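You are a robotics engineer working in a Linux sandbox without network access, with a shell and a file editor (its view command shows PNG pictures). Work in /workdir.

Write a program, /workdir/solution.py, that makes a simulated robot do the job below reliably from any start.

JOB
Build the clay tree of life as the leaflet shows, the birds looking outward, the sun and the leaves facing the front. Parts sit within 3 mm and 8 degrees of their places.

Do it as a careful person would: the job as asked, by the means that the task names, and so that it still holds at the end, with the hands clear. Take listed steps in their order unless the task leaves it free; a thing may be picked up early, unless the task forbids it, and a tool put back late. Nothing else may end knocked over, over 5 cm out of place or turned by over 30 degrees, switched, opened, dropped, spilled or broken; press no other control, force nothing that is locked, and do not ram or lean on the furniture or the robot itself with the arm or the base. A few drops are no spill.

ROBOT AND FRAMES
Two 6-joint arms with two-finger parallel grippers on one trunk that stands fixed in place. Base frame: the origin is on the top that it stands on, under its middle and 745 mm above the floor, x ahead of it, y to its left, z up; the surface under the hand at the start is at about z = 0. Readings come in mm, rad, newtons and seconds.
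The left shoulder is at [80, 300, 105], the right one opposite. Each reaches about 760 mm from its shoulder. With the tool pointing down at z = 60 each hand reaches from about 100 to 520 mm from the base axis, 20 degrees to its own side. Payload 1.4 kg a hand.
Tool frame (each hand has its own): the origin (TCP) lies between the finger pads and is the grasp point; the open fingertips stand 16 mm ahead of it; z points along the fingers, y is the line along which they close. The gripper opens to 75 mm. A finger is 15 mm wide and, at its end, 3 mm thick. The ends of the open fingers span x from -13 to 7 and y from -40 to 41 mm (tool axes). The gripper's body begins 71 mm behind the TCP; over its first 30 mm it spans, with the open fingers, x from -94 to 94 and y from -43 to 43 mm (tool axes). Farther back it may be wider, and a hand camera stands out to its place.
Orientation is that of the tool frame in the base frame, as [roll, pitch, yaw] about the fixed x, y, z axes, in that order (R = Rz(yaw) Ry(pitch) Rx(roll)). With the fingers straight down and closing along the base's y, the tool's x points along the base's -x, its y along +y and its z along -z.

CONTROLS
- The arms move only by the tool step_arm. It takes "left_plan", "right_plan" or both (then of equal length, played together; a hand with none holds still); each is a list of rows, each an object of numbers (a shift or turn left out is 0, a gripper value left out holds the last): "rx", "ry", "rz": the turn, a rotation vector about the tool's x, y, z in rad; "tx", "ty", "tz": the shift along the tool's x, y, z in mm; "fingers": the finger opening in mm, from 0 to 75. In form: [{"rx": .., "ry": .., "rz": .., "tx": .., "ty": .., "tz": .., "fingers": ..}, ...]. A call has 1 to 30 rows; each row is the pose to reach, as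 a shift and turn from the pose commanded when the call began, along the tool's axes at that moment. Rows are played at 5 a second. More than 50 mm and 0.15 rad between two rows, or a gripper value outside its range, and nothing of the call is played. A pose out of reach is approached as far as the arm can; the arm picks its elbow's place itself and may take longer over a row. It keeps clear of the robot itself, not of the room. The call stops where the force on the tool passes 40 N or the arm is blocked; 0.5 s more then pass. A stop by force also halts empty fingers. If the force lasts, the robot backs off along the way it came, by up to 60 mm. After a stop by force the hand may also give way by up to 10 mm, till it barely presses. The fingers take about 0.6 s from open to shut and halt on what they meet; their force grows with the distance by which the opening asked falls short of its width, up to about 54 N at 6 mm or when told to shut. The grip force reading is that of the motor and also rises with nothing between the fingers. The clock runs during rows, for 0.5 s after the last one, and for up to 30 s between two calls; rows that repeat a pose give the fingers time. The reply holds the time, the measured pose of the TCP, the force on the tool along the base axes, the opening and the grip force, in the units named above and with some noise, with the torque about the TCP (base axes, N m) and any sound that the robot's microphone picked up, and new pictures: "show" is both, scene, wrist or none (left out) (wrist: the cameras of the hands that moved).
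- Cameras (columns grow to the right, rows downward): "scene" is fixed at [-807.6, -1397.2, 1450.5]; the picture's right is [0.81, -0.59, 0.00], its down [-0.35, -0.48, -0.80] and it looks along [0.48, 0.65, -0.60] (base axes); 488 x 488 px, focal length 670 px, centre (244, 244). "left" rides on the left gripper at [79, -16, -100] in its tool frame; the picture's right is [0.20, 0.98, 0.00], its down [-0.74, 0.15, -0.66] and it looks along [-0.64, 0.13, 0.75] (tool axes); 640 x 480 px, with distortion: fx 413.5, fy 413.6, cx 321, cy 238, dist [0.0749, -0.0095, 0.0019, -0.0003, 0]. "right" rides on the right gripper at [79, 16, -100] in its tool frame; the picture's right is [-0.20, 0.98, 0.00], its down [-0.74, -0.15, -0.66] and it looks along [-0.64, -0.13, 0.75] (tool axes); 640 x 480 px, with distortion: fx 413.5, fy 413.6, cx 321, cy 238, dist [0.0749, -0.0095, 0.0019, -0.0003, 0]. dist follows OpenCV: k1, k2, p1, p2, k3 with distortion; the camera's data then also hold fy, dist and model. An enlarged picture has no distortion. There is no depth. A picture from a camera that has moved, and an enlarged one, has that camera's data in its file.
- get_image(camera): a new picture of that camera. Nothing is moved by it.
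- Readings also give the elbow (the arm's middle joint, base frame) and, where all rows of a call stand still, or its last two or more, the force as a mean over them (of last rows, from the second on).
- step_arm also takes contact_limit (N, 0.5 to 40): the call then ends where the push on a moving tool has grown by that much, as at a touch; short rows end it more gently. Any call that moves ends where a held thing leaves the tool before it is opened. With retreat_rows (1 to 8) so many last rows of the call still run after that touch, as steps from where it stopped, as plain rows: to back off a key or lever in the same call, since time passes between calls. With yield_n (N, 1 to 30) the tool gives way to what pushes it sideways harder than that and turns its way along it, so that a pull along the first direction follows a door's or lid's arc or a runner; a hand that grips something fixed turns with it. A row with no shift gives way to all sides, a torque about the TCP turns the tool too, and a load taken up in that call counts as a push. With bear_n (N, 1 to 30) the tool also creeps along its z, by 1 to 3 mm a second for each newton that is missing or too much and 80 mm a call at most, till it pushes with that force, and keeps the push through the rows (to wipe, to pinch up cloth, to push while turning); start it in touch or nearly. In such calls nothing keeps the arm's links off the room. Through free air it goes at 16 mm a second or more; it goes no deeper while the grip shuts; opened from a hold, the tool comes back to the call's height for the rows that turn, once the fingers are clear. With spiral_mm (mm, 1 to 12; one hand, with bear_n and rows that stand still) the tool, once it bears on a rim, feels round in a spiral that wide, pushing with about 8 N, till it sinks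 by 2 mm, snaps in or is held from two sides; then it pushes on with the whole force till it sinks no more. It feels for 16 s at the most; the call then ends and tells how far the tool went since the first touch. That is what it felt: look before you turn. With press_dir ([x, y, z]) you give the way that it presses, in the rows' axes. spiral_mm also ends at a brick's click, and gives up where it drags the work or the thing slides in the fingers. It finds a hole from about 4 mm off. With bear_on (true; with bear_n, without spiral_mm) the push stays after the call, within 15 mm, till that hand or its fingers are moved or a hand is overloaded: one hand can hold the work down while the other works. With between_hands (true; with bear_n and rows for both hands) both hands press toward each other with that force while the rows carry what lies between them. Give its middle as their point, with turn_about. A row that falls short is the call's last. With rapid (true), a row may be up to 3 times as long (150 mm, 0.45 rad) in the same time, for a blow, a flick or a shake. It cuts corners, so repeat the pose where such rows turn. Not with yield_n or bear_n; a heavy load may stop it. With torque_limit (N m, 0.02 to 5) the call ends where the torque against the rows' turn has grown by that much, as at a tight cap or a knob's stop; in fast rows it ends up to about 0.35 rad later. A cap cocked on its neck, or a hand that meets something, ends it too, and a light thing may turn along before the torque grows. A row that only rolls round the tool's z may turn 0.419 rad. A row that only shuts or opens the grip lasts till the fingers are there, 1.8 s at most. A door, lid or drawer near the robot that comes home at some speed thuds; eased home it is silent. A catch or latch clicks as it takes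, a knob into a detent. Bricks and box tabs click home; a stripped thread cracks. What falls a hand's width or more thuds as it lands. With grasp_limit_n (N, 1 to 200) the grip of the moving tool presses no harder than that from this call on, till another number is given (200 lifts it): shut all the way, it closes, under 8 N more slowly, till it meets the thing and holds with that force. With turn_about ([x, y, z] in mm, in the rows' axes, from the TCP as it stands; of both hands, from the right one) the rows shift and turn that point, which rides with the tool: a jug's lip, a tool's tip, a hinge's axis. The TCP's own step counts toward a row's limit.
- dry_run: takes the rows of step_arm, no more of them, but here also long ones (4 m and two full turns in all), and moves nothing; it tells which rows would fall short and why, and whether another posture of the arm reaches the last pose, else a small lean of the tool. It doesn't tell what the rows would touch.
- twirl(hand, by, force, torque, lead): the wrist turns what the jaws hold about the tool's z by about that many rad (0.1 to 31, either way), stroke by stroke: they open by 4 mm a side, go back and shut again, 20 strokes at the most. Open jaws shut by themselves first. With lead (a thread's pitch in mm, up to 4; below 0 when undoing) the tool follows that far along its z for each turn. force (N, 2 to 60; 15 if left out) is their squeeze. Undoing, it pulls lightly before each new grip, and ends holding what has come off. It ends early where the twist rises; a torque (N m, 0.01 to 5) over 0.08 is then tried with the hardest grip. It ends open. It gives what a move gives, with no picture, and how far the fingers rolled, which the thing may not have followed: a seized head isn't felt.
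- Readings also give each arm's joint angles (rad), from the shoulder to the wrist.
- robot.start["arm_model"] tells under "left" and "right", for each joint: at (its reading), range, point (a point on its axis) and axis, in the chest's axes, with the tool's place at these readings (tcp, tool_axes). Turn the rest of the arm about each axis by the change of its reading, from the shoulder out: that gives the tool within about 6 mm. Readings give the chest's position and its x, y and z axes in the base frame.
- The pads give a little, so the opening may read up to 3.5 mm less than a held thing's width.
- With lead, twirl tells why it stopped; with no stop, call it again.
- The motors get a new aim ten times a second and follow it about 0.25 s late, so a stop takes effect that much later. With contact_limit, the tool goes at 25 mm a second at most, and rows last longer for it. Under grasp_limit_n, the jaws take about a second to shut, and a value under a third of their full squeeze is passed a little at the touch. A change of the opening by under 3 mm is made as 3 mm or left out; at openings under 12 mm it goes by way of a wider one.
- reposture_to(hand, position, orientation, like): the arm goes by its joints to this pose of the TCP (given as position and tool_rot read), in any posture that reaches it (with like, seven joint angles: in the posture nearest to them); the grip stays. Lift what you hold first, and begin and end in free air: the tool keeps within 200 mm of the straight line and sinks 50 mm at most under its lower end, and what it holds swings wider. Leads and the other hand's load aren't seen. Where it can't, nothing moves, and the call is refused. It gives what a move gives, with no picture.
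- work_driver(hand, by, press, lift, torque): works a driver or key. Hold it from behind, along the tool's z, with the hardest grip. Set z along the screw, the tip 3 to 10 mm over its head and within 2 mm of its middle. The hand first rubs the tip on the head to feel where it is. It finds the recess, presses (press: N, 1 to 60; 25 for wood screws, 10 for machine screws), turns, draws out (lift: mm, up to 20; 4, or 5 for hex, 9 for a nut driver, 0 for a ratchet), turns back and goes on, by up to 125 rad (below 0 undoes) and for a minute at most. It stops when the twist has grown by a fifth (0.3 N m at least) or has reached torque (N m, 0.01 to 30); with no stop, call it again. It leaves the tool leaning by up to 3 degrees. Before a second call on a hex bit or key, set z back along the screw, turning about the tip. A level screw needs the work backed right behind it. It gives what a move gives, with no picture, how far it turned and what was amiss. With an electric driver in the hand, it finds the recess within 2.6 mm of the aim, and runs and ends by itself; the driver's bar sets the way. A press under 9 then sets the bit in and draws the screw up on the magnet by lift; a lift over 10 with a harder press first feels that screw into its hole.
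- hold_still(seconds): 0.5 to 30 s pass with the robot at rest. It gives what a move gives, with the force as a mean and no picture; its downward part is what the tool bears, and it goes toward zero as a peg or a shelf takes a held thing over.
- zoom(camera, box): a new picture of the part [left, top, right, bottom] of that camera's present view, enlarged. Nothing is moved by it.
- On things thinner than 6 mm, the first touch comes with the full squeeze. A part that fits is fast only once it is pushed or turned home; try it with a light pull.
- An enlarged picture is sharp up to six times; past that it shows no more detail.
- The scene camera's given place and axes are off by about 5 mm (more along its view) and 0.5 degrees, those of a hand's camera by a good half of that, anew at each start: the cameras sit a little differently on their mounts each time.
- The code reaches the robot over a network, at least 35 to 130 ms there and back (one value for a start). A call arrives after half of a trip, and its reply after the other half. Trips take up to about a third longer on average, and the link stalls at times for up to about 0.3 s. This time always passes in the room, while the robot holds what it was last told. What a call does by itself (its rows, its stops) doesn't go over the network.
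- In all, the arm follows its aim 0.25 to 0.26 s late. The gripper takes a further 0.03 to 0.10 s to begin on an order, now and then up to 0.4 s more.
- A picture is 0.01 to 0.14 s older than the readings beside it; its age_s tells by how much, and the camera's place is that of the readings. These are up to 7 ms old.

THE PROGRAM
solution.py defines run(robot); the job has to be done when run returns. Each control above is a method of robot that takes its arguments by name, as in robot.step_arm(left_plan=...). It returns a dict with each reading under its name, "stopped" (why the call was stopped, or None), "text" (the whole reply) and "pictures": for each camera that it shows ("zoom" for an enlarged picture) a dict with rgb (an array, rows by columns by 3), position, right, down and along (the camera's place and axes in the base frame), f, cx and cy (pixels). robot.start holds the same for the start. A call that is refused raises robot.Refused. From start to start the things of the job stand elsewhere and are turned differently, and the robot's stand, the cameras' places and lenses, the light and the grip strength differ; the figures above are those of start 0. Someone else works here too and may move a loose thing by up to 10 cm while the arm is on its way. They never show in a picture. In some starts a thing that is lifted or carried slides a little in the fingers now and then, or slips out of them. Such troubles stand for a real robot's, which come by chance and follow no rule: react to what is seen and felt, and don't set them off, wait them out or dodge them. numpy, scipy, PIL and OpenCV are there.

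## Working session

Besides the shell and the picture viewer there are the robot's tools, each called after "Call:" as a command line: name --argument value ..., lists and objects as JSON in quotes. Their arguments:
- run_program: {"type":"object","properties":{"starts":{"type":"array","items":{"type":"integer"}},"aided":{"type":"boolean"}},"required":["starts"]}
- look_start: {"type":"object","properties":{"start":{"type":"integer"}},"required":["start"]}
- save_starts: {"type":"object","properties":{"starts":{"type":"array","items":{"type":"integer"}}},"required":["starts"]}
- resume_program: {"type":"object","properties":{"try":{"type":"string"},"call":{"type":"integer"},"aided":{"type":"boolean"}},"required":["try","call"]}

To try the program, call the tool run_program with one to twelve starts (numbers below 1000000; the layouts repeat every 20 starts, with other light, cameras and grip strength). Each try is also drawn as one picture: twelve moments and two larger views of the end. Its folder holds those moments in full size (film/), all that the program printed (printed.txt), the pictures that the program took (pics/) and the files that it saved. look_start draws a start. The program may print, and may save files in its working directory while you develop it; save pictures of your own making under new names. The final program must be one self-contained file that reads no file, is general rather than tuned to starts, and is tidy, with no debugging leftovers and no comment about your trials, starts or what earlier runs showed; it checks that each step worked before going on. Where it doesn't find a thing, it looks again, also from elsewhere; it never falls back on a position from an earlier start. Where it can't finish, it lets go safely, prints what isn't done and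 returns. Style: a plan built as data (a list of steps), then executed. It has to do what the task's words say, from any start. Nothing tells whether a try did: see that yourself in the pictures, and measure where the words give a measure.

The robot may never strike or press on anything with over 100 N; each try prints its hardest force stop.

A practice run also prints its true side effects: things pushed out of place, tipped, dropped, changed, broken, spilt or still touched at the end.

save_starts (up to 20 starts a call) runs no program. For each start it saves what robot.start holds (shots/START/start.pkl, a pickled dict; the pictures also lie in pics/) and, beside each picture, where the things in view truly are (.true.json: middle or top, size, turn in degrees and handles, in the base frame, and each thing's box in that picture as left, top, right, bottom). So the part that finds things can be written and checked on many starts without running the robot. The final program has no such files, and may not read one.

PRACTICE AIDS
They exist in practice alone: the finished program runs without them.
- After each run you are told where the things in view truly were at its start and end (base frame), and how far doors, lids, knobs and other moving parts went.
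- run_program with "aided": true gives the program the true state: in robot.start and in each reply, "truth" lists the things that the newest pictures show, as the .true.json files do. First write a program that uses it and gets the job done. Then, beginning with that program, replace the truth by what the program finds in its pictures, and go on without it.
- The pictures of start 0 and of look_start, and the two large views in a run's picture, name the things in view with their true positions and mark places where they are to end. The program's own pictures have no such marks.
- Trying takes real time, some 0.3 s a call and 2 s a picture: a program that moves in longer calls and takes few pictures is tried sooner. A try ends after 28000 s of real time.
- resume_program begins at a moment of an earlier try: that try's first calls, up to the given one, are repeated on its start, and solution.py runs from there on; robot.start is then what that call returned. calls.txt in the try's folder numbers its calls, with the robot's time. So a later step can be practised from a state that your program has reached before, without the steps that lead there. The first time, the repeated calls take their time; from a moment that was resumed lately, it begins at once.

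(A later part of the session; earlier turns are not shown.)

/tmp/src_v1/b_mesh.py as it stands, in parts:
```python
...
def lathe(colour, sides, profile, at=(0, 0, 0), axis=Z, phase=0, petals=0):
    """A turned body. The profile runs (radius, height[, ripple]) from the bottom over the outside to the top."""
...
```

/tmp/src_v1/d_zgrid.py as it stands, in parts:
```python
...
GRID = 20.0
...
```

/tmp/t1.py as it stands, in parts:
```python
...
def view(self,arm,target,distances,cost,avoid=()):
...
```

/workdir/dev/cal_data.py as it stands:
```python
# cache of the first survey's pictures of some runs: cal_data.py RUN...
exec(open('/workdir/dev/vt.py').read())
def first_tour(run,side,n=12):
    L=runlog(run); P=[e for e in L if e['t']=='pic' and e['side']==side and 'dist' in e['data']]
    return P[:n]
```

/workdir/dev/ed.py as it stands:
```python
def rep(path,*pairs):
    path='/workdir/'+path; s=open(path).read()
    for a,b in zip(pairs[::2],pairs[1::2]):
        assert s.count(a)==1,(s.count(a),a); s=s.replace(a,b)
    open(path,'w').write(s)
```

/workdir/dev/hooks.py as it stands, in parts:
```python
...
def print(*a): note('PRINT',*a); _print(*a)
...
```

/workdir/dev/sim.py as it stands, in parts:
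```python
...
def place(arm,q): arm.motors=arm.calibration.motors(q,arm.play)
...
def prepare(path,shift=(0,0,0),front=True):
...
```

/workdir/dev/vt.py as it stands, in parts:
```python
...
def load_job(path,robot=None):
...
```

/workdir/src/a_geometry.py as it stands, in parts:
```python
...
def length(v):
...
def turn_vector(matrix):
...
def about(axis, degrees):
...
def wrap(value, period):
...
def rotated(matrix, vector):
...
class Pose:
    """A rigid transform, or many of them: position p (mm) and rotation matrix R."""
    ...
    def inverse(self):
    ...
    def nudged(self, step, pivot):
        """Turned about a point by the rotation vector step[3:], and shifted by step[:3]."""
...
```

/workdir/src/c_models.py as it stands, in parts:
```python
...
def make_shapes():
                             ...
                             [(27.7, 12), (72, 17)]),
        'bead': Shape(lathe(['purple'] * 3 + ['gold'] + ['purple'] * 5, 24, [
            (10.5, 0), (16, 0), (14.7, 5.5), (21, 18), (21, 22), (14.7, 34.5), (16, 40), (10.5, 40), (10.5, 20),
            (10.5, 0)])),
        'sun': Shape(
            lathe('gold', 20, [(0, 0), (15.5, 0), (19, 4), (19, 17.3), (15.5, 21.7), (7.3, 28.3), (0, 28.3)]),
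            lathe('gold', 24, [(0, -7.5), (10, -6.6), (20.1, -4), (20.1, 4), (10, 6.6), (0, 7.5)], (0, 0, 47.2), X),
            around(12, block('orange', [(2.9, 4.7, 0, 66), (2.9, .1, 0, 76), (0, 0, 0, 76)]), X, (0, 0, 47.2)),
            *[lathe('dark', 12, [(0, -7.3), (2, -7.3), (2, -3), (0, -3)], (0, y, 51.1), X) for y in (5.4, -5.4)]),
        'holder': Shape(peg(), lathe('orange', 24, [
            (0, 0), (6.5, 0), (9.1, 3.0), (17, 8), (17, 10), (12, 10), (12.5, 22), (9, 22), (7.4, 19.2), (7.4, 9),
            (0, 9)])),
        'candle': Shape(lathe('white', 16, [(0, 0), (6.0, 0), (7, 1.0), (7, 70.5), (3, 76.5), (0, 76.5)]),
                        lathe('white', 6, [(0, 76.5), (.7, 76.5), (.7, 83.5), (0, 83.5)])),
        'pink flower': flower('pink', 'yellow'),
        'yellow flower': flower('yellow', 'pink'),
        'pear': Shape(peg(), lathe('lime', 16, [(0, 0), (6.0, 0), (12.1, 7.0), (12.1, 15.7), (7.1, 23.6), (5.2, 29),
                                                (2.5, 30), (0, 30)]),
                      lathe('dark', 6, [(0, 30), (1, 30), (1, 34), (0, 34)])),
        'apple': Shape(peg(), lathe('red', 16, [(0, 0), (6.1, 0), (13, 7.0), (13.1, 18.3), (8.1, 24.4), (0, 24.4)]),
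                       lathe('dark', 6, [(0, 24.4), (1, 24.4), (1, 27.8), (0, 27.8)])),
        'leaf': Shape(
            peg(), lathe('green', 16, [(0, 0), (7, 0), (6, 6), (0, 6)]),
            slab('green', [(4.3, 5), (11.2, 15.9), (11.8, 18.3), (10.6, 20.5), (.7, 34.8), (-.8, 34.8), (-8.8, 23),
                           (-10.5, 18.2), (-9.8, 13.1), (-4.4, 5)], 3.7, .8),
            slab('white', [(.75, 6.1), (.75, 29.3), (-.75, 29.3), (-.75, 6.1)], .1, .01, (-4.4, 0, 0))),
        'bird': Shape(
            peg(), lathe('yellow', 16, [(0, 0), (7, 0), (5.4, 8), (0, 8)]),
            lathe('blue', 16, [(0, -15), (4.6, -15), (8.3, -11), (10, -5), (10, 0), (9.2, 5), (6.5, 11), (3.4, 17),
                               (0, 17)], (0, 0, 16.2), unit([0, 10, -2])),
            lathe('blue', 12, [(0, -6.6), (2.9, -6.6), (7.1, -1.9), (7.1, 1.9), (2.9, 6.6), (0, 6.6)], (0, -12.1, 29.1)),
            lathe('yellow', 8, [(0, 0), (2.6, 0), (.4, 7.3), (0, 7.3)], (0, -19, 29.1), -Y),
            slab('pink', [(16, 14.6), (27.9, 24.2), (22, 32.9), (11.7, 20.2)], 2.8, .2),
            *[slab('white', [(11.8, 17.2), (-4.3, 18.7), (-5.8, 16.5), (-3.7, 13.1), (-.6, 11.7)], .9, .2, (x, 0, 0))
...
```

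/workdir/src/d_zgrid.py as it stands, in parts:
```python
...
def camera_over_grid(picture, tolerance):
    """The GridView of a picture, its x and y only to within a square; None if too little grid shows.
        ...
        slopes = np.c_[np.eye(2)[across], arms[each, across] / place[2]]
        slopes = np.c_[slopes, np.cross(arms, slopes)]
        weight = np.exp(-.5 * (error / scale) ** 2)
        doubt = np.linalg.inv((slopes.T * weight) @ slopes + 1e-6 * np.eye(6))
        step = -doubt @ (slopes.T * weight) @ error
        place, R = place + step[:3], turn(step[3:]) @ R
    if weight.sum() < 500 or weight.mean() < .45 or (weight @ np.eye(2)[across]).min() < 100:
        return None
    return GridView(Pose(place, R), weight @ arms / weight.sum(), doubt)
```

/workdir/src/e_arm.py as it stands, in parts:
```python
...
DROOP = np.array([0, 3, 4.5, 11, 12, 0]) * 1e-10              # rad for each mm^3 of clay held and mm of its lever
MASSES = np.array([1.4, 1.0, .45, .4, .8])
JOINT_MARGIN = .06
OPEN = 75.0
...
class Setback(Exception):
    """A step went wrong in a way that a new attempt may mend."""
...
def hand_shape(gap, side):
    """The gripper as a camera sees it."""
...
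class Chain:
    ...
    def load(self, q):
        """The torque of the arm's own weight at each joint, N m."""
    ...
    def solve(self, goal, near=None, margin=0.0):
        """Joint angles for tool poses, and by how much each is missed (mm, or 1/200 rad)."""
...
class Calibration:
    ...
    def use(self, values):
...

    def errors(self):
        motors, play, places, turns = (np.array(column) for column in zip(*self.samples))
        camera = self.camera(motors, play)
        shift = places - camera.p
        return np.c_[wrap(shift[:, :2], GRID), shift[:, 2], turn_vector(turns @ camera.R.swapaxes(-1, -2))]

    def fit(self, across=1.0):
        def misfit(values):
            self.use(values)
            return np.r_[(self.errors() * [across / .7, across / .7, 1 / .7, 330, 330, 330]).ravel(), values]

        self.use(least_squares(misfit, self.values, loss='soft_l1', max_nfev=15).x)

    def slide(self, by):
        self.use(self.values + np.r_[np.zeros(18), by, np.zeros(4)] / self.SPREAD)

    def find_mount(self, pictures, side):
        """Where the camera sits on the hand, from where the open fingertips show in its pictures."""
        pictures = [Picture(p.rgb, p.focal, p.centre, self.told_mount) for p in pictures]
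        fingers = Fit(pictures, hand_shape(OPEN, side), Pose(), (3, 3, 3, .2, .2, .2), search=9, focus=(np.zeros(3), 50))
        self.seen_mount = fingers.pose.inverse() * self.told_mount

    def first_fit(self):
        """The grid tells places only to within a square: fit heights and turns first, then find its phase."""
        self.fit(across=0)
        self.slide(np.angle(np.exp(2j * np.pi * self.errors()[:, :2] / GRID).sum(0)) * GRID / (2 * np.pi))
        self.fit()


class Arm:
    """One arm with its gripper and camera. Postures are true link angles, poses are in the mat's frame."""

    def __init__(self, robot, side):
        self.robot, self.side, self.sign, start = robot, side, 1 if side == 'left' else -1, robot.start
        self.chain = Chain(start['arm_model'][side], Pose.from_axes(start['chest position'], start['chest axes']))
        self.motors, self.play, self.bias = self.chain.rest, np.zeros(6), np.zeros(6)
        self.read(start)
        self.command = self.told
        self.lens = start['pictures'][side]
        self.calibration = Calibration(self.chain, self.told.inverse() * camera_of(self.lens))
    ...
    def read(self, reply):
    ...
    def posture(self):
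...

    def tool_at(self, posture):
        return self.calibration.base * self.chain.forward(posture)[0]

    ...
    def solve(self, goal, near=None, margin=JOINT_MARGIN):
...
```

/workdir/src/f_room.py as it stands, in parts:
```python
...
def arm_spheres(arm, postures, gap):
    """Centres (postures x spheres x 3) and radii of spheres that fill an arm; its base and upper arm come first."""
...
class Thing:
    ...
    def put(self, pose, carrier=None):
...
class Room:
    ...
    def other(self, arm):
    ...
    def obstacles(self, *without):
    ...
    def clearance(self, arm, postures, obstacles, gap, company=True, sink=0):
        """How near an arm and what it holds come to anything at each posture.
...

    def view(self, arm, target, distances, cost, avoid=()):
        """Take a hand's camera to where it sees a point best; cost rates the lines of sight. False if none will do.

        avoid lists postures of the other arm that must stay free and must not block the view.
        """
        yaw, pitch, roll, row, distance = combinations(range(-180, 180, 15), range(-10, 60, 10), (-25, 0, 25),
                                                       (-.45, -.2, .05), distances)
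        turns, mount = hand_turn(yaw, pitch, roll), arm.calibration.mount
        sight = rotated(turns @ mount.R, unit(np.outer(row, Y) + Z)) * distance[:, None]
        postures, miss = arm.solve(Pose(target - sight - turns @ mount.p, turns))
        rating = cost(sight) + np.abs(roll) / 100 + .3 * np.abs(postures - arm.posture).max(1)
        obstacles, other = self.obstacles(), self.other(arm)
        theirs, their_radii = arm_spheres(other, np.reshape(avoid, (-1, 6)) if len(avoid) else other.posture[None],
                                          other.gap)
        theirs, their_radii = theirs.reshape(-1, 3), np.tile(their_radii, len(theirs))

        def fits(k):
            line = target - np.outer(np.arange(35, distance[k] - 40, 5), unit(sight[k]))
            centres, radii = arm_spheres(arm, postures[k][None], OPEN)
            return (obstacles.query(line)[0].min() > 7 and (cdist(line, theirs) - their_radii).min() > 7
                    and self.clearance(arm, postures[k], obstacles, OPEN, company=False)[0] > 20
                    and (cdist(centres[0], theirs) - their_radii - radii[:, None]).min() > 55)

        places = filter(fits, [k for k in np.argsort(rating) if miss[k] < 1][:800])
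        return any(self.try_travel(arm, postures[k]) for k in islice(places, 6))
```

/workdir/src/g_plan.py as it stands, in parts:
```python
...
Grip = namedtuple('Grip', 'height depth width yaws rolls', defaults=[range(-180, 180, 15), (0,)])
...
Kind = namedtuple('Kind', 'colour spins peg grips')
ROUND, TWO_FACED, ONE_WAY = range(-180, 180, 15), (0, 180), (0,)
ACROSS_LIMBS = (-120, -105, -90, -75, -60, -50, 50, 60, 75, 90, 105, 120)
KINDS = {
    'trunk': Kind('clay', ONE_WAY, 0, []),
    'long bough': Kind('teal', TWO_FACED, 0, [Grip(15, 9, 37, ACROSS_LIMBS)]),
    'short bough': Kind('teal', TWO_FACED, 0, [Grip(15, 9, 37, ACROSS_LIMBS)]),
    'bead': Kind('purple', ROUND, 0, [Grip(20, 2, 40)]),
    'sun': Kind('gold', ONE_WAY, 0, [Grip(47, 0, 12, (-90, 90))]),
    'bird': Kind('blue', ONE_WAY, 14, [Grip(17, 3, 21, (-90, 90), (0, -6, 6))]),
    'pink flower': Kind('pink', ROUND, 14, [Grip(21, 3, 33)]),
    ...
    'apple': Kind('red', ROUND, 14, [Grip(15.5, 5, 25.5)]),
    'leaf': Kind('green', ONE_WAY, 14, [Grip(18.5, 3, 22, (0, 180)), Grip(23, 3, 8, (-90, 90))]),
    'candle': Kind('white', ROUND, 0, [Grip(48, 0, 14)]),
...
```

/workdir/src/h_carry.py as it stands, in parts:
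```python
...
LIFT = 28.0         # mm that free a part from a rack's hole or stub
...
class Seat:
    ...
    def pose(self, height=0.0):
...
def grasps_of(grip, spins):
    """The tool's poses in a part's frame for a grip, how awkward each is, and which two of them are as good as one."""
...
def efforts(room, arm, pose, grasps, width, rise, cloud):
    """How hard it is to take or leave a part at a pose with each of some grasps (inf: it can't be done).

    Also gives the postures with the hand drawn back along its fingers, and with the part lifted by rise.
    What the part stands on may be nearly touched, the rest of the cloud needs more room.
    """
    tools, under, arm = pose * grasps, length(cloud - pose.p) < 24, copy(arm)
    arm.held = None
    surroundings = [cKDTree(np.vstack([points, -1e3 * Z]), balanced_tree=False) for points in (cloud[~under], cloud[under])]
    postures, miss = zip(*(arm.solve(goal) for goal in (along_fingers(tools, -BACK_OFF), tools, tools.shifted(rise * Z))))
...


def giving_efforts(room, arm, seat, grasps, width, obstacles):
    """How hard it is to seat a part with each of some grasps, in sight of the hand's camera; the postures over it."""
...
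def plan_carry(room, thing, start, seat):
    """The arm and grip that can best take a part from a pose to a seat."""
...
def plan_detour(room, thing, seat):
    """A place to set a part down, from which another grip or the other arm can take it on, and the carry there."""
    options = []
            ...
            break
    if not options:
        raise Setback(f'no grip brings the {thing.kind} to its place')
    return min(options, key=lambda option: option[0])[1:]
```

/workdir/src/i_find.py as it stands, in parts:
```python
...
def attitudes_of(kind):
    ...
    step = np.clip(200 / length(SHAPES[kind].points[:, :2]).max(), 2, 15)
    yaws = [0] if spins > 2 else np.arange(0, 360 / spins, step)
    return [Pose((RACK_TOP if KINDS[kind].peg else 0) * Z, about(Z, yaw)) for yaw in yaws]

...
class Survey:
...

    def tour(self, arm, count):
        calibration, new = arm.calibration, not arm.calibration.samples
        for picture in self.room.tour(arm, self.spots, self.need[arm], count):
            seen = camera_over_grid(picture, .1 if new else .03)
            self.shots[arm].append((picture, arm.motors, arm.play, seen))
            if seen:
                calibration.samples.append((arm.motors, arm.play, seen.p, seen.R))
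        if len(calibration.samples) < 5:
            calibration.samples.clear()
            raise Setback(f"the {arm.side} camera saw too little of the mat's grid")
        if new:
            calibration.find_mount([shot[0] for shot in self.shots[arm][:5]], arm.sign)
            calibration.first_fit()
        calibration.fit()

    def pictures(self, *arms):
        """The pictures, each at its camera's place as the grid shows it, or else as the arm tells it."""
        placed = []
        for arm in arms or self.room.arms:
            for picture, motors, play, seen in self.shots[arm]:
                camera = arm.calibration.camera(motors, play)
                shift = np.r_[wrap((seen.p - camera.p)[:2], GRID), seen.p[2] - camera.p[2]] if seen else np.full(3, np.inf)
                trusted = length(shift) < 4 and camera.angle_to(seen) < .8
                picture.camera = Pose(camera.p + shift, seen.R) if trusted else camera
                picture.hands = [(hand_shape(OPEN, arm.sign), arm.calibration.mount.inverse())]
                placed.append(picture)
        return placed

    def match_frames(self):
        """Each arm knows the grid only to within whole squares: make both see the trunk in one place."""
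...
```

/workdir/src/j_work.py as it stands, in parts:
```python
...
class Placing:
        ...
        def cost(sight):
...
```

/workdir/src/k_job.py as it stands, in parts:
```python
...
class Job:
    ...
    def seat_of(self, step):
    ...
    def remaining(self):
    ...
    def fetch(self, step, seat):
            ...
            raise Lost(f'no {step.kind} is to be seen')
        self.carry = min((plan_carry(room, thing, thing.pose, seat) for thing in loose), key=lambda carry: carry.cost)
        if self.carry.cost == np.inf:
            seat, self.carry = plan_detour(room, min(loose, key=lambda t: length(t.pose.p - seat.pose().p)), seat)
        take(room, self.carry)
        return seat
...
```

```bash
cd /workdir/dev; cat > /tmp/e1.py <<'E'
from ed import rep
s=open('/workdir/src/e_arm.py').read()
a=s.index('    def errors(self):'); b=s.index('    def slide(self, by):')
c=s.index('    def first_fit(self):'); d=s.index('class Arm:')
s=s[:a]+'''    def errors(self):
        """How each view of the grid differs from what the arm tells, less whole squares: at the camera, at the mat."""
        motors, play, views = zip(*self.samples)
        camera = self.camera(np.array(motors), np.array(play))
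        shift = [view.camera.p for view in views] - camera.p
        twist = turn_vector([view.camera.R for view in views] @ camera.R.swapaxes(-1, -2))
        below = (shift + np.cross(twist, [view.reach for view in views]))[:, :2]
        return np.c_[shift[:, :2] + wrap(below, GRID) - below, shift[:, 2], twist], wrap(below, GRID)

    def fit(self, untied=0):
        """Fit the arm to the views, leaving out the x and y of the untied ones; returns the misfit."""
        doubts = np.array([9 * view.doubt for *_, view in self.samples]) + np.diag(LINK_NOISE ** 2)
        whiten = np.linalg.inv(np.linalg.cholesky(doubts + np.multiply.outer(untied, np.diag([1e6, 1e6, 0, 0, 0, 0]))))

        def misfit(values):
            self.use(values)
            return np.r_[rotated(whiten, self.errors()[0]).ravel(), values]

        best = least_squares(misfit, self.values, loss='soft_l1', max_nfev=12)
        self.use(best.x)
        return best.cost

'''+s[b:c]+'''    def first_fit(self):
        """The grid tells places only to within a square: fit heights and turns first, then tie in view after view."""
        self.fit(np.ones(len(self.samples)))
        start, outcomes = self.values, []
        for first in np.argsort([np.trace(view.doubt) for *_, view in self.samples])[:3]:
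            self.use(start)
            self.slide(self.errors()[1][first])
            untied = np.ones(len(self.samples))
            while untied.any():
                untied[np.where(untied, length(self.errors()[1]), np.inf).argmin()] = 0
                misfit = self.fit(untied)
            outcomes.append((misfit, self.values))
        self.use(min(outcomes, key=lambda outcome: outcome[0])[1])
        return [o[0] for o in outcomes]


'''+s[d:]
s=s.replace('''MASSES = np.array''','''LINK_NOISE = np.array([.6, .6, .5, .002, .002, .002])         # mm and rad of a camera's pose that no reading tells
MASSES = np.array''')
open('/workdir/src/e_arm.py','w').write(s)
E
PYTHONPATH=. python3 /tmp/e1.py
cat > /tmp/t5.py <<'E'
exec(open('/workdir/dev/cal_data.py').read())
D=pickle.load(open('/tmp/grid_views.pkl','rb'))
for n in range(20,28):
    run=f'016_start{n}'; job=load_job(run+('/state_0.pkl' if n!=23 else '/state_1.pkl'))
    for a in job.room.arms:
        c=a.calibration; c.use(0*c.values); c.samples=[(m,pl,GridView(Pose(p,R),r,d)) for m,pl,p,R,r,d in D[n,a.side]]
        t=time.time(); o=c.first_fit(); e,b=c.errors()
        print(n,a.side,len(e),np.array(o),'mat rms',np.sqrt((b**2).mean(0)),'max',np.abs(b).max().round(1),'med',np.median(np.abs(e),0)*[1,1,1,1e3,1e3,1e3],'base',(c.values*c.SPREAD)[18:21],'|v|',np.abs(c.values).max().round(1),np.abs(c.values).argmax(),f'{time.time()-t:.0f}s')
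E
OMP_NUM_THREADS=1 python3 /tmp/t5.py
```

```text
20 left 10 [8.52 8.52 8.52] mat rms [0.45 0.39] max 0.9 med [0.39 0.71 0.27 1.85 0.9  1.13] base [ 7.32 -2.5  -3.16] |v| 1.0 13 2s
20 right 8 [14.05 14.05 14.05] mat rms [0.48 0.71] max 1.0 med [0.65 0.49 0.08 1.26 1.14 1.33] base [ 5.68  0.55 -4.54] |v| 1.1 9 2s
21 left 10 [12.55 12.58 12.55] mat rms [0.43 0.57] max 1.1 med [0.52 0.58 0.26 0.93 1.48 2.14] base [-9.65  3.4   1.24] |v| 1.6 6 2s
21 right 11 [11.65 11.33 11.33] mat rms [0.57 0.43] max 1.2 med [0.44 0.28 0.26 1.36 1.18 0.81] base [15.46 -2.82 -6.72] |v| 2.3 6 2s
22 left 10 [9.02 9.02 9.02] mat rms [0.35 0.44] max 0.9 med [0.48 0.18 0.16 0.78 1.52 1.17] base [-2.99  3.08 -3.26] |v| 1.4 13 2s
22 right 9 [7.34 7.34 7.34] mat rms [0.49 0.39] max 1.3 med [0.57 0.32 0.26 1.45 1.33 0.9 ] base [-5.24 -3.83 -2.82] |v| 1.1 3 2s
23 left 10 [11.1 11.1 11.1] mat rms [0.38 0.48] max 1.2 med [0.23 0.5  0.44 0.79 1.17 1.02] base [-2.29 -3.11  0.81] |v| 1.4 4 2s
23 right 11 [10.72 10.72 10.72] mat rms [0.5 0.4] max 0.9 med [0.42 0.16 0.31 0.46 1.35 1.04] base [-15.64  -1.84  -5.39] |v| 2.0 5 2s
24 left 11 [17.1 17.1 17.1] mat rms [0.7  0.46] max 1.4 med [1.04 0.73 0.31 1.67 1.16 2.15] base [-6.29  3.08 -1.12] |v| 1.4 6 2s
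24 right 11 [15.75 15.75 15.75] mat rms [0.29 0.42] max 1.0 med [0.32 0.32 0.19 2.28 0.68 2.36] base [ 8.81 -0.69 -3.87] |v| 2.7 6 2s
25 left 9 [12.19 12.67 13.12] mat rms [0.46 0.48] max 1.2 med [0.99 0.54 0.48 1.18 1.71 0.89] base [-6.47 13.32  2.88] |v| 1.5 5 2s
25 right 10 [30.37 31.04 31.04] mat rms [0.47 0.64] max 0.9 med [1.05 0.73 0.79 1.14 1.94 0.91] base [ -0.41  -7.87 -11.09] |v| 2.7 5 2s
26 left 10 [ 9.37 10.08  9.37] mat rms [0.49 0.38] max 1.1 med [0.42 0.55 0.14 0.77 1.14 1.19] base [ 0.59 -9.82 -6.17] |v| 2.4 5 2s
26 right 10 [8.23 8.23 8.23] mat rms [0.47 0.46] max 1.0 med [0.4  0.29 0.16 0.95 0.7  0.94] base [-3.3  -2.66 -1.64] |v| 1.1 22 2s
27 left 11 [9.86 9.86 9.86] mat rms [0.45 0.21] max 1.0 med [0.74 0.53 0.25 0.8  1.2  0.5 ] base [-4.41  0.65 -2.92] |v| 1.3 13 2s
27 right 9 [23.72 23.72 23.72] mat rms [0.61 0.41] max 1.3 med [1.01 0.42 0.53 0.57 3.86 1.3 ] base [-11.51  -4.69  -1.47] |v| 1.9 3 2s
```

```bash
cd /workdir/dev; cat > /tmp/e1.py <<'E'
from ed import rep
s=open('/workdir/src/e_arm.py').read()
a=s.index('    def errors(self):'); b=s.index('    def slide(self, by):')
c=s.index('    def first_fit(self):'); d=s.index('class Arm:')
s=s[:a]+'''    def errors(self, samples=None):
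        """How each view of the grid differs from what the arm tells, less whole squares: at the camera, at the mat."""
        motors, play, views = zip(*samples or self.samples)
        camera = self.camera(np.array(motors), np.array(play))
        shift = [view.camera.p for view in views] - camera.p
        twist = turn_vector([view.camera.R for view in views] @ camera.R.swapaxes(-1, -2))
        below = (shift + np.cross(twist, [view.reach for view in views]))[:, :2]
        return np.c_[shift[:, :2] + wrap(below, GRID) - below, shift[:, 2], twist], wrap(below, GRID)

    def camera_by_grid(self, motors, play, view):
        """A camera's pose as the arm tells it, bettered by its view of the grid where that agrees."""
        camera = self.camera(motors, play)
        if view:
            (step,), (below,) = self.errors([(motors, play, view)])
            if length(below) < 4:
                return camera.nudged(LINK_DOUBT @ np.linalg.solve(LINK_DOUBT + view.doubt, step), camera.p)
        return camera

    def fit(self, untied=0):
        """Fit the arm to the views of the grid, leaving out the x and y of the untied ones."""
        doubts = [view.doubt for *_, view in self.samples] + LINK_DOUBT
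        whiten = np.linalg.inv(np.linalg.cholesky(doubts + np.multiply.outer(untied, np.diag([1e6, 1e6, 0, 0, 0, 0]))))

        def misfit(values):
            self.use(values)
            return np.r_[rotated(whiten, self.errors()[0]).ravel(), values]

        self.use(least_squares(misfit, self.values, loss='soft_l1', max_nfev=12).x)

'''+s[b:c]+'''    def first_fit(self):
        """The grid tells places only to within a square: fit heights and turns first, then tie in view after view."""
        untied = np.ones(len(self.samples))
        self.fit(untied)
        self.slide(self.errors()[1][np.argmin([np.trace(view.doubt) for *_, view in self.samples])])
        while untied.any():
            untied[np.where(untied, length(self.errors()[1]), np.inf).argmin()] = 0
            self.fit(untied)


'''+s[d:]
s=s.replace('''LINK_NOISE = np.array([.6, .6, .5, .002, .002, .002])         # mm and rad of a camera's pose that no reading tells
''','''LINK_DOUBT = np.diag([.6, .6, .5, .002, .002, .002]) ** 2     # what no reading tells of a camera's pose, mm and rad
''')
open('/workdir/src/e_arm.py','w').write(s)
rep('src/d_zgrid.py','weight.sum(), doubt)','weight.sum(), 9 * doubt)')
s=open('/workdir/src/i_find.py').read()
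a=s.index('    def tour(self, arm, count):'); b=s.index('    def match_frames(self):')
s=s[:a]+'''    def tour(self, arm, count):
        calibration, new = arm.calibration, not arm.calibration.samples
        for picture in self.room.tour(arm, self.spots, self.need[arm], count):
            shot = arm.motors, arm.play, camera_over_grid(picture, .1 if new else .03)
            self.shots[arm].append((picture, shot))
            if shot[2]:
                calibration.samples.append(shot)
        if new and len(calibration.samples) >= 5:
            calibration.find_mount([picture for picture, _ in self.shots[arm][:5]], arm.sign)
            calibration.first_fit()
        if new and (len(calibration.samples) < 5 or np.quantile(length(calibration.errors()[1]), .8) > 3):
            calibration.samples.clear()
            calibration.use(0 * calibration.values)
            raise Setback(f"the {arm.side} camera did not make out the mat's grid")
        calibration.fit()

    def pictures(self, *arms):
        """The pictures, each at its camera's true place."""
        placed = []
        for arm in arms or self.room.arms:
            for picture, shot in self.shots[arm]:
                picture.camera = arm.calibration.camera_by_grid(*shot)
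                picture.hands = [(hand_shape(OPEN, arm.sign), arm.calibration.mount.inverse())]
                placed.append(picture)
        return placed

'''+s[b:]
open('/workdir/src/i_find.py','w').write(s)
E
PYTHONPATH=. python3 /tmp/e1.py
cd /workdir; for n in 20 21 22 24 25 26 27; do echo start $n; awk '/STEP/{s=$3" "$4" "$5;f=1} f&&/offsets/{sub(/.*offsets/,"");sub(/gap.*/,""); printf "%s %s | ", substr(s,1,12),$0; f=0} END{print ""}' runs/016_start$n/log.txt; done
```

```text
start 20
pear    [2. -1.3 0.3] [-0.9 1.3 1.6]  | apple    [-1.8 2.  1.6] [1.5 -0.4 1.5]  | long bough   [-0.3 0.2 -0.5] [1.2 1.5 1.2]  | left leaf   [0.7 -0.8 0.4] [-2.7 2.7 1.2] | 
start 21
pear    [0.3 -0.4 -0.2] [0.9 0.6 1. ]  | apple    [0.2 1.3 0.1] [0.1 1.4 1.3]  | long bough   [1.1 -2.5 0.2] [-1.2 -3.6 1.5]  | left leaf   [-0.2 -1.3 -0.1] [-1.2 -0.9 0.3] | right leaf   [-0.3 -1.9 -0.6] [-0.1 -1.8 -0.2] | left pink fl  [-0.5 -1.7 -0.5] [-0.4 -2.5 -1.1] | right pink f  [0.3 -1.5 -0.9] [-0.2 -2.5 -0.3] | left holder   [-0.6 -2.3 -0.7] [0.3 -1.8 -0.9] | right holder  [1.2 -1.2 -0.9] [-0.5 -1.4 -0. ] | 
start 22

start 24
pear    [0.2 0.7 0. ] [0.2 -0.1 1.6]  | apple    [-0.2 0.6 0.6] [0.2 1.5 1. ]  | long bough   [-0.7 -0.1 -1.5] [2. 1.8 1.2]  | left leaf   [-0.4 -0.4 -0. ] [-1.4 0.1 0.8] | right leaf   [-1.2 0.  0.2] [-1.5 -0.6 0.3] | left pink fl  [-0.3 -0.5 -0.8] [-0.3 1.1 0.5] | right pink f  [-1.1 0.1 -0.4] [-1.2 -1.5 -0.1] | left holder   [-1.2 -0.8 -0.7] [-1.2 0.7 0.7] | right holder  [-1.2 -0.5 -0.1] [-1.1 -1.7 0. ] | 
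start 25
pear    [0.9 -0.7 0.1] [-0.2 -1.5 0.7]  | apple    [-0.4 -1.4 0.6] [1.2 0.5 1.4]  | long bough   [0.7 0. -0.6] [0.9 1.1 0.1]  | 
start 26
pear    [-0.7 -0.7 0.3] [-0.5 0.4 2.6]  | apple    [-0.5 1.1 0.8] [-0.9 -0.8 1.4]  | long bough   [0.3 -1.3 -0.4] [-0.2 0.4 0.2]  | left leaf   [-0.7 -0.6 -0.3] [-0.3 -1.5 -0. ] | right leaf   [-0.5 -0.7 0. ] [0.1 -0.3 0.6] | left pink fl  [0.3 -1. -0.5] [-0.7 -0.9 0.6] | right pink f  [0.2 -0.3 -0.5] [0.3 -0.3 0.4] | left holder   [0.8 -0.9 -0.4] [0.5 -1.1 0.1] | right holder  [-0.1 -1.2 -0.1] [1.2 -0.8 -0.3] | 
start 27
pear    [0.3 0.3 0. ] [0.1 -0.3 1.1]  | apple    [-0.5 -0.5 0.7] [0.4 0.4 -0. ]  | long bough   [-0.5 0.1 -0.9] [0.7 0.9 1.5]  | 
```

```bash
cd /workdir/dev; cat > tab.py <<'E'
# tab.py STATE STEPNAME : taking and giving costs by yaw and pitch
import sys
__name__='x'
exec(open('/workdir/dev/sim.py').read())
def build_upto(job,name):
    room=job.room
    for st in job.remaining():
        if st.name==name: return st
        seat=job.seat_of(st); t=min((t for t in room.things if t.kind==st.kind and t not in job.built.values()),key=lambda t:length(t.pose.p-seat.pose().p))
        t.put(seat.pose(),seat.support); t.seat=seat; job.built[st.name]=t
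def row(cost,grip):
    c=cost.reshape(len(grip.yaws),17,len(grip.rolls)).min(2); out=[]
    for y,r in zip(grip.yaws,c):
        k=np.flatnonzero(r<np.inf)
        if len(k): out.append(f'{y}:{5*k[0]}-{5*k[-1]}({5*r.argmin()}:{r.min():.1f})')
    return ' '.join(out)
def table(job,name,grips=None):
    st=build_upto(job,name); room=job.room; seat=job.seat_of(st); kind=KINDS[st.kind]
    for grip in grips or kind.grips:
        grasps,awk,_=grasps_of(grip,kind.spins); print(name,grip[:3])
        for arm in room.arms:
            print('  give',arm.side,row(giving_efforts(room,arm,seat,grasps,grip.width,room.obstacles())[0],grip))
        for t in room.things:
            if t.kind==st.kind and t not in job.built.values():
                for arm in room.arms:
                    r=row(efforts(room,arm,t.pose,grasps,grip.width,LIFT,room.obstacles(t).data)[0],grip)
                    if r: print('  take',arm.side,t.pose.p[:2].round(),round(t.pose.yaw),r)
E
cat > /tmp/t6.py <<'E'
exec(open('/workdir/dev/tab.py').read())
job=prepare('016_start20/state_0.pkl')
G=[Grip(18.5,3,22,(0,180)),Grip(18.5,9,22,(0,180)),Grip(23,3,8,(-90,90)),Grip(26,9,8,(-90,90),(0,-8,8))]
table(job,'left leaf',G); table(job,'right leaf',G)
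E
OMP_NUM_THREADS=1 python3 /tmp/t6.py
```

```text
left leaf (18.5, 3, 22)
  give left 0:5-80(80:0.4)
  give right 0:45-60(55:0.7)
  take right [ 226. -283.] 1 0:0-5(0:1.2)
left leaf (18.5, 9, 22)
  give left 0:5-80(75:0.3)
  give right 0:45-60(55:0.5)
  take right [ 226. -283.] 1 0:0-5(0:1.0)
left leaf (23, 3, 8)
  give left -90:25-65(35:0.0) 90:0-0(0:1.7)
  give right 90:30-30(30:3.9)
  take left [ 226. -283.] 1 -90:40-40(40:1.6)
  take right [ 226. -283.] 1 -90:5-25(20:0.3) 90:0-5(0:0.7)
  take left [311. 289.] -2 90:0-15(5:0.1)
left leaf (26, 9, 8)
  give left -90:15-75(25:0.0) 90:0-0(0:1.6)
  give right 90:25-35(25:0.6)
  take left [ 226. -283.] 1 -90:40-55(40:0.2)
  take right [ 226. -283.] 1 -90:0-25(15:0.0) 90:0-10(0:0.0)
  take left [311. 289.] -2 -90:35-35(35:2.2) 90:0-15(0:0.0)
right leaf (18.5, 3, 22)
  give left 0:10-80(75:0.5)
  give right 0:20-70(65:0.5)
  take right [ 226. -283.] 1 0:0-5(0:1.2)
right leaf (18.5, 9, 22)
  give left 0:10-75(70:0.4)
  give right 0:20-70(65:0.4)
  take right [ 226. -283.] 1 0:0-5(0:1.0)
right leaf (23, 3, 8)
  give left -90:10-30(20:2.0)
  give right 90:25-75(35:0.0)
  take left [ 226. -283.] 1 -90:40-40(40:1.6)
  take right [ 226. -283.] 1 -90:5-25(20:0.3) 90:0-5(0:0.7)
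right leaf (26, 9, 8)
  give left -90:5-30(10:0.0)
  give right 90:15-75(25:0.0)
  take left [ 226. -283.] 1 -90:40-55(40:0.2)
  take right [ 226. -283.] 1 -90:0-25(15:0.0) 90:0-10(0:0.0)
```

```bash
cd /workdir/dev; cat > /tmp/t6.py <<'E'
exec(open('/workdir/dev/tab.py').read())
job=prepare('016_start20/state_0.pkl')
table(job,'short bough')
table(job,'sun',[Grip(47,0,12,(-90,90)),Grip(52,8,12,(-90,90),(0,-8,8)),Grip(11,9,38,range(-180,180,30))])
table(job,'left yellow flower',[Grip(21,3,33,range(-180,180,30))])
G=[Grip(17, 3, 21, (-90, 90), (0, -6, 6)),Grip(18, 8, 21, (-90, 90), (0, -6, 6,-12,12))]
table(job,'left bird',G); table(job,'right bird',G)
table(job,'left candle',[Grip(48,0,14,range(-180,180,30))]); table(job,'right candle',[Grip(48,0,14,range(-180,180,30))])
E
OMP_NUM_THREADS=1 python3 /tmp/t6.py
```

```text
short bough (15, 9, 37)
  give left -90:20-45(40:0.7) -75:20-80(25:0.8) -60:15-80(30:0.9) -50:15-80(20:0.9)
  give right 50:30-80(70:0.8) 60:30-80(35:0.8) 75:30-80(50:0.7) 90:30-45(40:0.6) 105:40-45(45:1.0) 120:55-80(75:1.0)
  take right [ 441. -259.] 0 -105:0-15(0:1.0) -90:0-30(0:0.9) -75:5-50(30:0.9) -60:20-50(45:0.6) -50:25-50(45:0.3) 50:25-30(25:1.1) 60:20-20(20:1.5) 75:5-15(10:1.2) 90:0-10(0:0.9) 105:0-10(0:1.0) 120:0-10(0:1.2)
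sun (47, 0, 12)
  give left -90:40-65(55:0.0)
  give right 90:35-65(40:0.0)
  take right [ 311. -341.] 0 -90:25-45(40:0.1) 90:0-10(0:0.0)
sun (52, 8, 12)
  give left -90:25-75(40:0.0)
  give right 90:35-80(35:0.0)
  take left [ 311. -341.] 0 -90:60-60(60:2.3)
  take right [ 311. -341.] 0 -90:20-45(30:0.0) 90:0-15(0:0.0)
sun (11, 9, 38)
  give left -90:25-50(45:0.0) -60:20-70(25:0.0) -30:15-80(35:0.4) 0:20-80(80:1.2)
  give right 0:45-60(60:1.4) 30:30-80(35:0.4) 60:30-70(30:0.0) 90:30-50(35:0.0) 120:60-70(65:1.7)
  take right [ 311. -341.] 0 -90:30-40(35:1.7)
left yellow flower (21, 3, 33)
  give left -60:30-75(65:1.3)
  give right 
  take left [ 226. -168.] 0 -120:20-20(20:2.0) -90:15-55(20:0.0) -60:15-55(30:0.4)
  take right [ 226. -168.] 0 -60:0-25(20:0.8) -30:50-50(50:2.8) 0:0-55(55:2.0) 30:0-20(0:1.6) 60:0-25(20:0.3) 90:0-40(0:0.0) 120:0-35(25:0.2) 150:0-10(0:1.6)
  take left [226. 405.] 0 -90:0-0(0:0.7) -60:0-30(25:0.4) -30:0-35(0:0.9) 0:0-30(0:0.9) 30:0-15(10:1.1) 60:15-55(25:0.4) 90:0-50(5:0.0) 120:15-30(25:0.3) 150:0-5(0:1.7)
left bird (17, 3, 21)
  give left 
  give right -90:45-45(45:3.5)
  take left [311. 347.] 0 -90:10-25(15:0.5)
  take left [ 226. -225.] 0 -90:25-55(35:0.0)
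  take right [ 226. -225.] 0 -90:0-10(0:0.0) 90:0-25(0:0.0)
left bird (18, 8, 21)
  give left 90:25-50(40:1.3)
  give right -90:45-60(45:0.0)
  take left [311. 347.] 0 -90:10-25(15:0.0) 90:0-30(0:1.2)
  take left [ 226. -225.] 0 -90:25-55(30:0.0)
  take right [ 226. -225.] 0 -90:0-10(0:0.0) 90:0-25(0:0.0)
right bird (17, 3, 21)
  give left -90:25-45(35:0.9)
  give right 90:25-80(45:0.0)
  take left [ 226. -225.] 0 -90:25-55(35:0.0)
  take right [ 226. -225.] 0 -90:0-10(0:0.0) 90:0-25(0:0.0)
right bird (18, 8, 21)
  give left -90:20-60(25:0.0)
  give right 90:20-80(25:0.0)
  take left [ 226. -225.] 0 -90:25-55(30:0.0)
  take right [ 226. -225.] 0 -90:0-10(0:0.0) 90:0-25(0:0.0)
left candle (48, 0, 14)
  give left -60:30-70(55:0.4) -30:40-80(80:0.0) 0:40-80(80:0.7)
  give right 
  take left [ 226. -342.] -7 -60:50-60(55:0.7)
  take right [ 226. -342.] -7 -90:25-30(30:1.7) -60:30-50(40:0.0) -30:30-30(30:1.6) 30:0-15(0:0.3) 60:0-10(0:0.0) 90:0-10(0:0.0) 120:0-0(0:1.3)
  take left [226. 462.] -4 -60:0-15(0:0.0) -30:0-45(0:0.0) 0:0-60(0:0.0) 30:0-30(0:0.0) 60:0-40(0:0.0) 90:0-55(0:0.0) 120:0-50(0:0.0) 150:0-20(0:0.0)
right candle (48, 0, 14)
  give left 0:40-70(70:1.1)
  give right 0:40-80(80:0.6) 30:40-80(80:0.0) 60:30-80(55:0.4) 90:25-80(35:0.0)
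  take left [ 226. -342.] -7 -60:50-60(55:0.7)
  take right [ 226. -342.] -7 -90:25-30(30:1.7) -60:30-50(40:0.0) -30:30-30(30:1.6) 30:0-15(0:0.3) 60:0-10(0:0.0) 90:0-10(0:0.0) 120:0-0(0:1.3)
```

```bash
cd /workdir/dev; cat > /tmp/e1.py <<'E'
from ed import rep
rep('src/c_models.py',
"""            *[lathe('dark', 12, [(0, -7.3), (2, -7.3), (2, -3), (0, -3)], (0, y, 51.1), X) for y in (5.4, -5.4)]),""",
"""            *[lathe('dark', 12, [(0, -7.3), (2, -7.3), (2, 7.3), (0, 7.3)], (0, y, 51.1), X) for y in (5.4, -5.4)]),""",
"""(-.75, 6.1)], .1, .01, (-4.4, 0, 0))),""","""(-.75, 6.1)], 4.2, .01)),""")
rep('src/g_plan.py',
"""    'sun': Kind('gold', ONE_WAY, 0, [Grip(47, 0, 12, (-90, 90))]),
    'bird': Kind('blue', ONE_WAY, 14, [Grip(17, 3, 21, (-90, 90), (0, -6, 6))]),""",
"""    'sun': Kind('gold', ONE_WAY, 0, [Grip(47, 3, 14, (-90, 90))]),
    'bird': Kind('blue', ONE_WAY, 14, [Grip(17, 4, 21, (-90, 90), (0, -6, 6)), Grip(17.5, 9, 21, (-90, 90), (0, -6, 6))]),""",
"""[Grip(18.5, 3, 22, (0, 180)), Grip(23, 3, 8, (-90, 90))]),""","""[Grip(25, 8, 8, (-90, 90)), Grip(18.5, 6, 22, (0, 180))]),""",
"""ACROSS_LIMBS =""","""FLAT = 'sun', 'leaf'      # these have two like faces, of which the one that is nearer the front stays the front
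ACROSS_LIMBS =""")
rep('src/i_find.py',
"""    yaws = [0] if spins > 2 else np.arange(0, 360 / spins, step)
""","""    yaws = [0] if spins > 2 else np.arange(-90, 90 if spins == 2 or kind in FLAT else 270, step)
""")
rep('src/f_room.py',
"""        theirs, their_radii = arm_spheres(other, np.reshape(avoid, (-1, 6)) if len(avoid) else other.posture[None],
                                          other.gap)
""","""        theirs, their_radii = arm_spheres(other.emptied(), np.array(avoid), other.gap)
""",
"""def view(self, arm, target, distances, cost, avoid=()):""","""def view(self, arm, target, distances, cost, avoid):""")
rep('src/e_arm.py',
"""    def tool_at(self, posture):""","""    def emptied(self):
        twin = copy(self)
        twin.held = None
        return twin

    def tool_at(self, posture):""")
rep('src/h_carry.py',
"""    tools, under, arm = pose * grasps, length(cloud - pose.p) < 24, copy(arm)
    arm.held = None
""","""    tools, under, arm = pose * grasps, length(cloud - pose.p) < 24, arm.emptied()
""",
"""    if not options:
        raise Setback(f'no grip brings the {thing.kind} to its place')
    return min(options, key=lambda option: option[0])[1:]
""","""    return min(options, key=lambda option: option[0])[1:] if options else None


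def plan_fetch(room, things, seat):
    \"\"\"The next carry that brings one of some like parts to a seat or nearer to it, and where that carry ends.\"\"\"
    for thing in sorted(things, key=lambda thing: length(thing.pose.p - seat.pose().p)):
        for _ in range(2 if thing.kind in FLAT else 1):
            carry = plan_carry(room, thing, thing.pose, seat)
            plan = (seat, carry) if carry.cost < np.inf else plan_detour(room, thing, seat)
            if plan:
                return plan
            if thing.kind in FLAT:
                thing.place = thing.place * Pose(R=about(Z, 180))
    raise Setback(f'no grip brings the {things[0].kind} to its place')
""")
rep('src/k_job.py',
"""        self.carry = min((plan_carry(room, thing, thing.pose, seat) for thing in loose), key=lambda carry: carry.cost)
        if self.carry.cost == np.inf:
            seat, self.carry = plan_detour(room, min(loose, key=lambda t: length(t.pose.p - seat.pose().p)), seat)
""","""        seat, self.carry = plan_fetch(room, loose, seat)
""")
E
PYTHONPATH=. python3 /tmp/e1.py; (OMP_NUM_THREADS=1 python3 sim.py 016_start20/state_0.pkl > /tmp/s20.txt 2>&1 &  OMP_NUM_THREADS=1 python3 sim.py 016_start27/state_0.pkl > /tmp/s27.txt 2>&1; wait); cat /tmp/s20.txt /tmp/s27.txt
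```

```text
pear          [311. 405.] left  yaw 89 -> -45 pitch 35 cost 7.3 watcher [-143. -214.  110.] angle 81 (4s)
apple         [ 311. -284.] right yaw -72 -> 45 pitch 35 cost 7.9 watcher [-82. 243. 112.] angle 91 (3s)
long bough    [440. 315.] left  yaw -75 -> -75 pitch 45 cost 6.1 watcher [ -67. -248.  111.] angle 124 (14s)
leaf          [311. 289.] left  yaw -92 -> -90 pitch 35 cost 4.8 watcher [-194. -170.  110.] angle 101 (2s)
leaf          [ 226. -283.] right yaw 91 -> -90 pitch 5 cost 4.1 watcher [-102.  304.  140.] angle 42 (6s)
leaf          [ 226. -283.] right yaw -90 -> 90 pitch 25 cost 5.2 watcher [-292.  113.  157.] angle 79 (2s)
pink flower   [226. 348.] left  yaw -75 -> -75 pitch 20 cost 2.0 watcher [-198. -244.  154.] angle 88 (3s)
pink flower   [ 311. -167.] right yaw 90 -> 90 pitch 25 cost 1.7 watcher [-242.   99.  100.] angle 85 (4s)
holder        [226. 288.] left  yaw -59 -> -45 pitch 25 cost 1.3 watcher [-143. -214.  110.] angle 77 (3s)
holder        [ 311. -225.] right yaw 75 -> 75 pitch 25 cost 2.0 watcher [-192.  170.  112.] angle 85 (4s)
bead          [311. 463.] left  yaw 104 -> 0 pitch 35 cost 4.8
!! bead: the other hand finds no place to watch from (4s)
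!! bead: the other hand finds no place to watch from (3s)
pear          [331. 405.] left  yaw 93 -> -45 pitch 35 cost 6.4 watcher [-142. -214.  111.] angle 81 (4s)
apple         [ 331. -284.] right yaw -65 -> 45 pitch 35 cost 8.2 watcher [-81. 244. 111.] angle 92 (3s)
long bough    [461. 316.] left  yaw -75 -> -75 pitch 45 cost 6.1 watcher [ -66. -248.  113.] angle 124 (14s)
leaf          [331. 289.] left  yaw -92 -> -90 pitch 35 cost 4.7 watcher [-193. -170.  111.] angle 101 (2s)
leaf          [ 246. -283.] right yaw 90 -> -90 pitch 10 cost 4.0 watcher [-126.  302.  124.] angle 42 (6s)
leaf          [ 246. -283.] right yaw -90 -> 90 pitch 25 cost 5.0 watcher [-252.   52.  111.] angle 77 (2s)
pink flower   [246. 348.] left  yaw -75 -> -75 pitch 25 cost 1.8 watcher [-209. -158.  100.] angle 87 (3s)
pink flower   [ 331. -167.] right yaw 90 -> 90 pitch 25 cost 1.7 watcher [-230.  115.  111.] angle 87 (4s)
holder        [246. 288.] left  yaw 60 -> 30 pitch 25 cost 1.4 watcher [  84. -309.  141.] angle 59 (3s)
holder        [ 330. -225.] right yaw 74 -> 75 pitch 25 cost 1.9 watcher [-230.  115.  111.] angle 77 (4s)
bead          [330. 463.] left  yaw 105 -> 0 pitch 35 cost 4.7
!! bead: the other hand finds no place to watch from (4s)
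!! bead: the other hand finds no place to watch from (3s)
```

```bash
cd /workdir/dev; cat > /tmp/e1.py <<'E'
from ed import rep
rep('src/f_room.py',
"""        avoid lists postures of the other arm that must stay free and must not block the view.
""","""        avoid lists postures of the other arm that must stay free; the first must not block the view.
""",
"""        theirs, their_radii = theirs.reshape(-1, 3), np.tile(their_radii, len(theirs))
""","",
"""(cdist(line, theirs) - their_radii).min() > 7
                    and self.clearance(arm, postures[k], obstacles, OPEN, company=False)[0] > 20
                    and (cdist(centres[0], theirs) - their_radii - radii[:, None]).min() > 55)
""","""(cdist(line, theirs[0]) - their_radii).min() > 7
                    and self.clearance(arm, postures[k], obstacles, OPEN, company=False)[0] > 20
                    and all((cdist(centres[0], some) - their_radii - radii[:, None]).min() > 55 for some in theirs))
""")
E
PYTHONPATH=. python3 /tmp/e1.py; (OMP_NUM_THREADS=1 python3 sim.py 016_start21/state_9.pkl > /tmp/s20.txt 2>&1 &  OMP_NUM_THREADS=1 python3 sim.py 016_start24/state_9.pkl > /tmp/s27.txt 2>&1; wait); cat /tmp/s20.txt /tmp/s27.txt
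```

```text
bead          [310. 463.] left  yaw 106 -> 0 pitch 35 cost 4.9 watcher [   6. -265.   89.] angle 76 (2s)
short bough   [ 441. -259.] right yaw 50 -> 50 pitch 30 cost 6.1 watcher [-193.  171.  110.] angle 73 (4s)
sun           [ 311. -341.] right yaw 90 -> 90 pitch 5 cost 5.0 (9s)
sun           [210. -41.] right yaw 90 -> 90 pitch 40 cost 2.9 watcher [-252.   51.  110.] angle 81 (5s)
yellow flower [227. 406.] left  yaw 75 -> -75 pitch 35 cost 4.0 watcher [-193. -171.  110.] angle 91 (4s)
yellow flower [ 226. -167.] right yaw 105 -> 75 pitch 30 cost 3.3 watcher [-230.  115.  110.] angle 79 (2s)
bird          [311. 347.] left  yaw -90 -> 90 pitch 20 cost 2.6 watcher [-125. -367.  186.] angle 29 (29s)
bird          [226. 288.] right yaw 86 -> 86 pitch 45 cost 5.6 watcher [-252.   51.  110.] angle 80 (22s)
bird          [ 226. -225.] left  yaw -90 -> -90 pitch 35 cost 3.3 watcher [-231. -115.  110.] angle 92 (10s)
candle        [227. 465.] left  yaw 5 -> -48 pitch 50 cost 4.1 watcher [-142. -215.  110.] angle 86 (4s)
candle        [ 226. -341.] right yaw -57 -> 78 pitch 40 cost 3.9 watcher [-193.  171.  110.] angle 94 (4s)
bead          [310. 463.] left  yaw 104 -> 0 pitch 35 cost 4.7 watcher [   6. -264.   93.] angle 76 (2s)
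short bough   [ 441. -259.] right yaw 50 -> 50 pitch 30 cost 6.1 watcher [-193.  170.  111.] angle 73 (3s)
sun           [ 311. -341.] right yaw 90 -> 90 pitch 5 cost 5.0 (8s)
sun           [210. -41.] right yaw 90 -> 90 pitch 40 cost 2.9 watcher [-252.   51.  111.] angle 80 (4s)
yellow flower [226. 406.] left  yaw 75 -> -75 pitch 35 cost 4.0 watcher [-191. -170.  113.] angle 91 (3s)
yellow flower [ 226. -167.] right yaw 105 -> 75 pitch 30 cost 3.3 watcher [-230.  114.  111.] angle 79 (2s)
bird          [311. 347.] left  yaw -90 -> 90 pitch 15 cost 2.7 watcher [-121. -366.  190.] angle 31 (28s)
bird          [226. 289.] right yaw 86 -> 86 pitch 45 cost 5.7 watcher [-252.   51.  111.] angle 80 (22s)
bird          [ 225. -225.] left  yaw -90 -> -90 pitch 35 cost 3.3 watcher [-229. -115.  113.] angle 92 (11s)
candle        [226. 462.] left  yaw -4 -> -60 pitch 45 cost 4.0 watcher [-141. -214.  113.] angle 93 (8s)
candle        [ 225. -341.] right yaw -47 -> 90 pitch 40 cost 3.9 watcher [-193.  170.  111.] angle 102 (4s)
```

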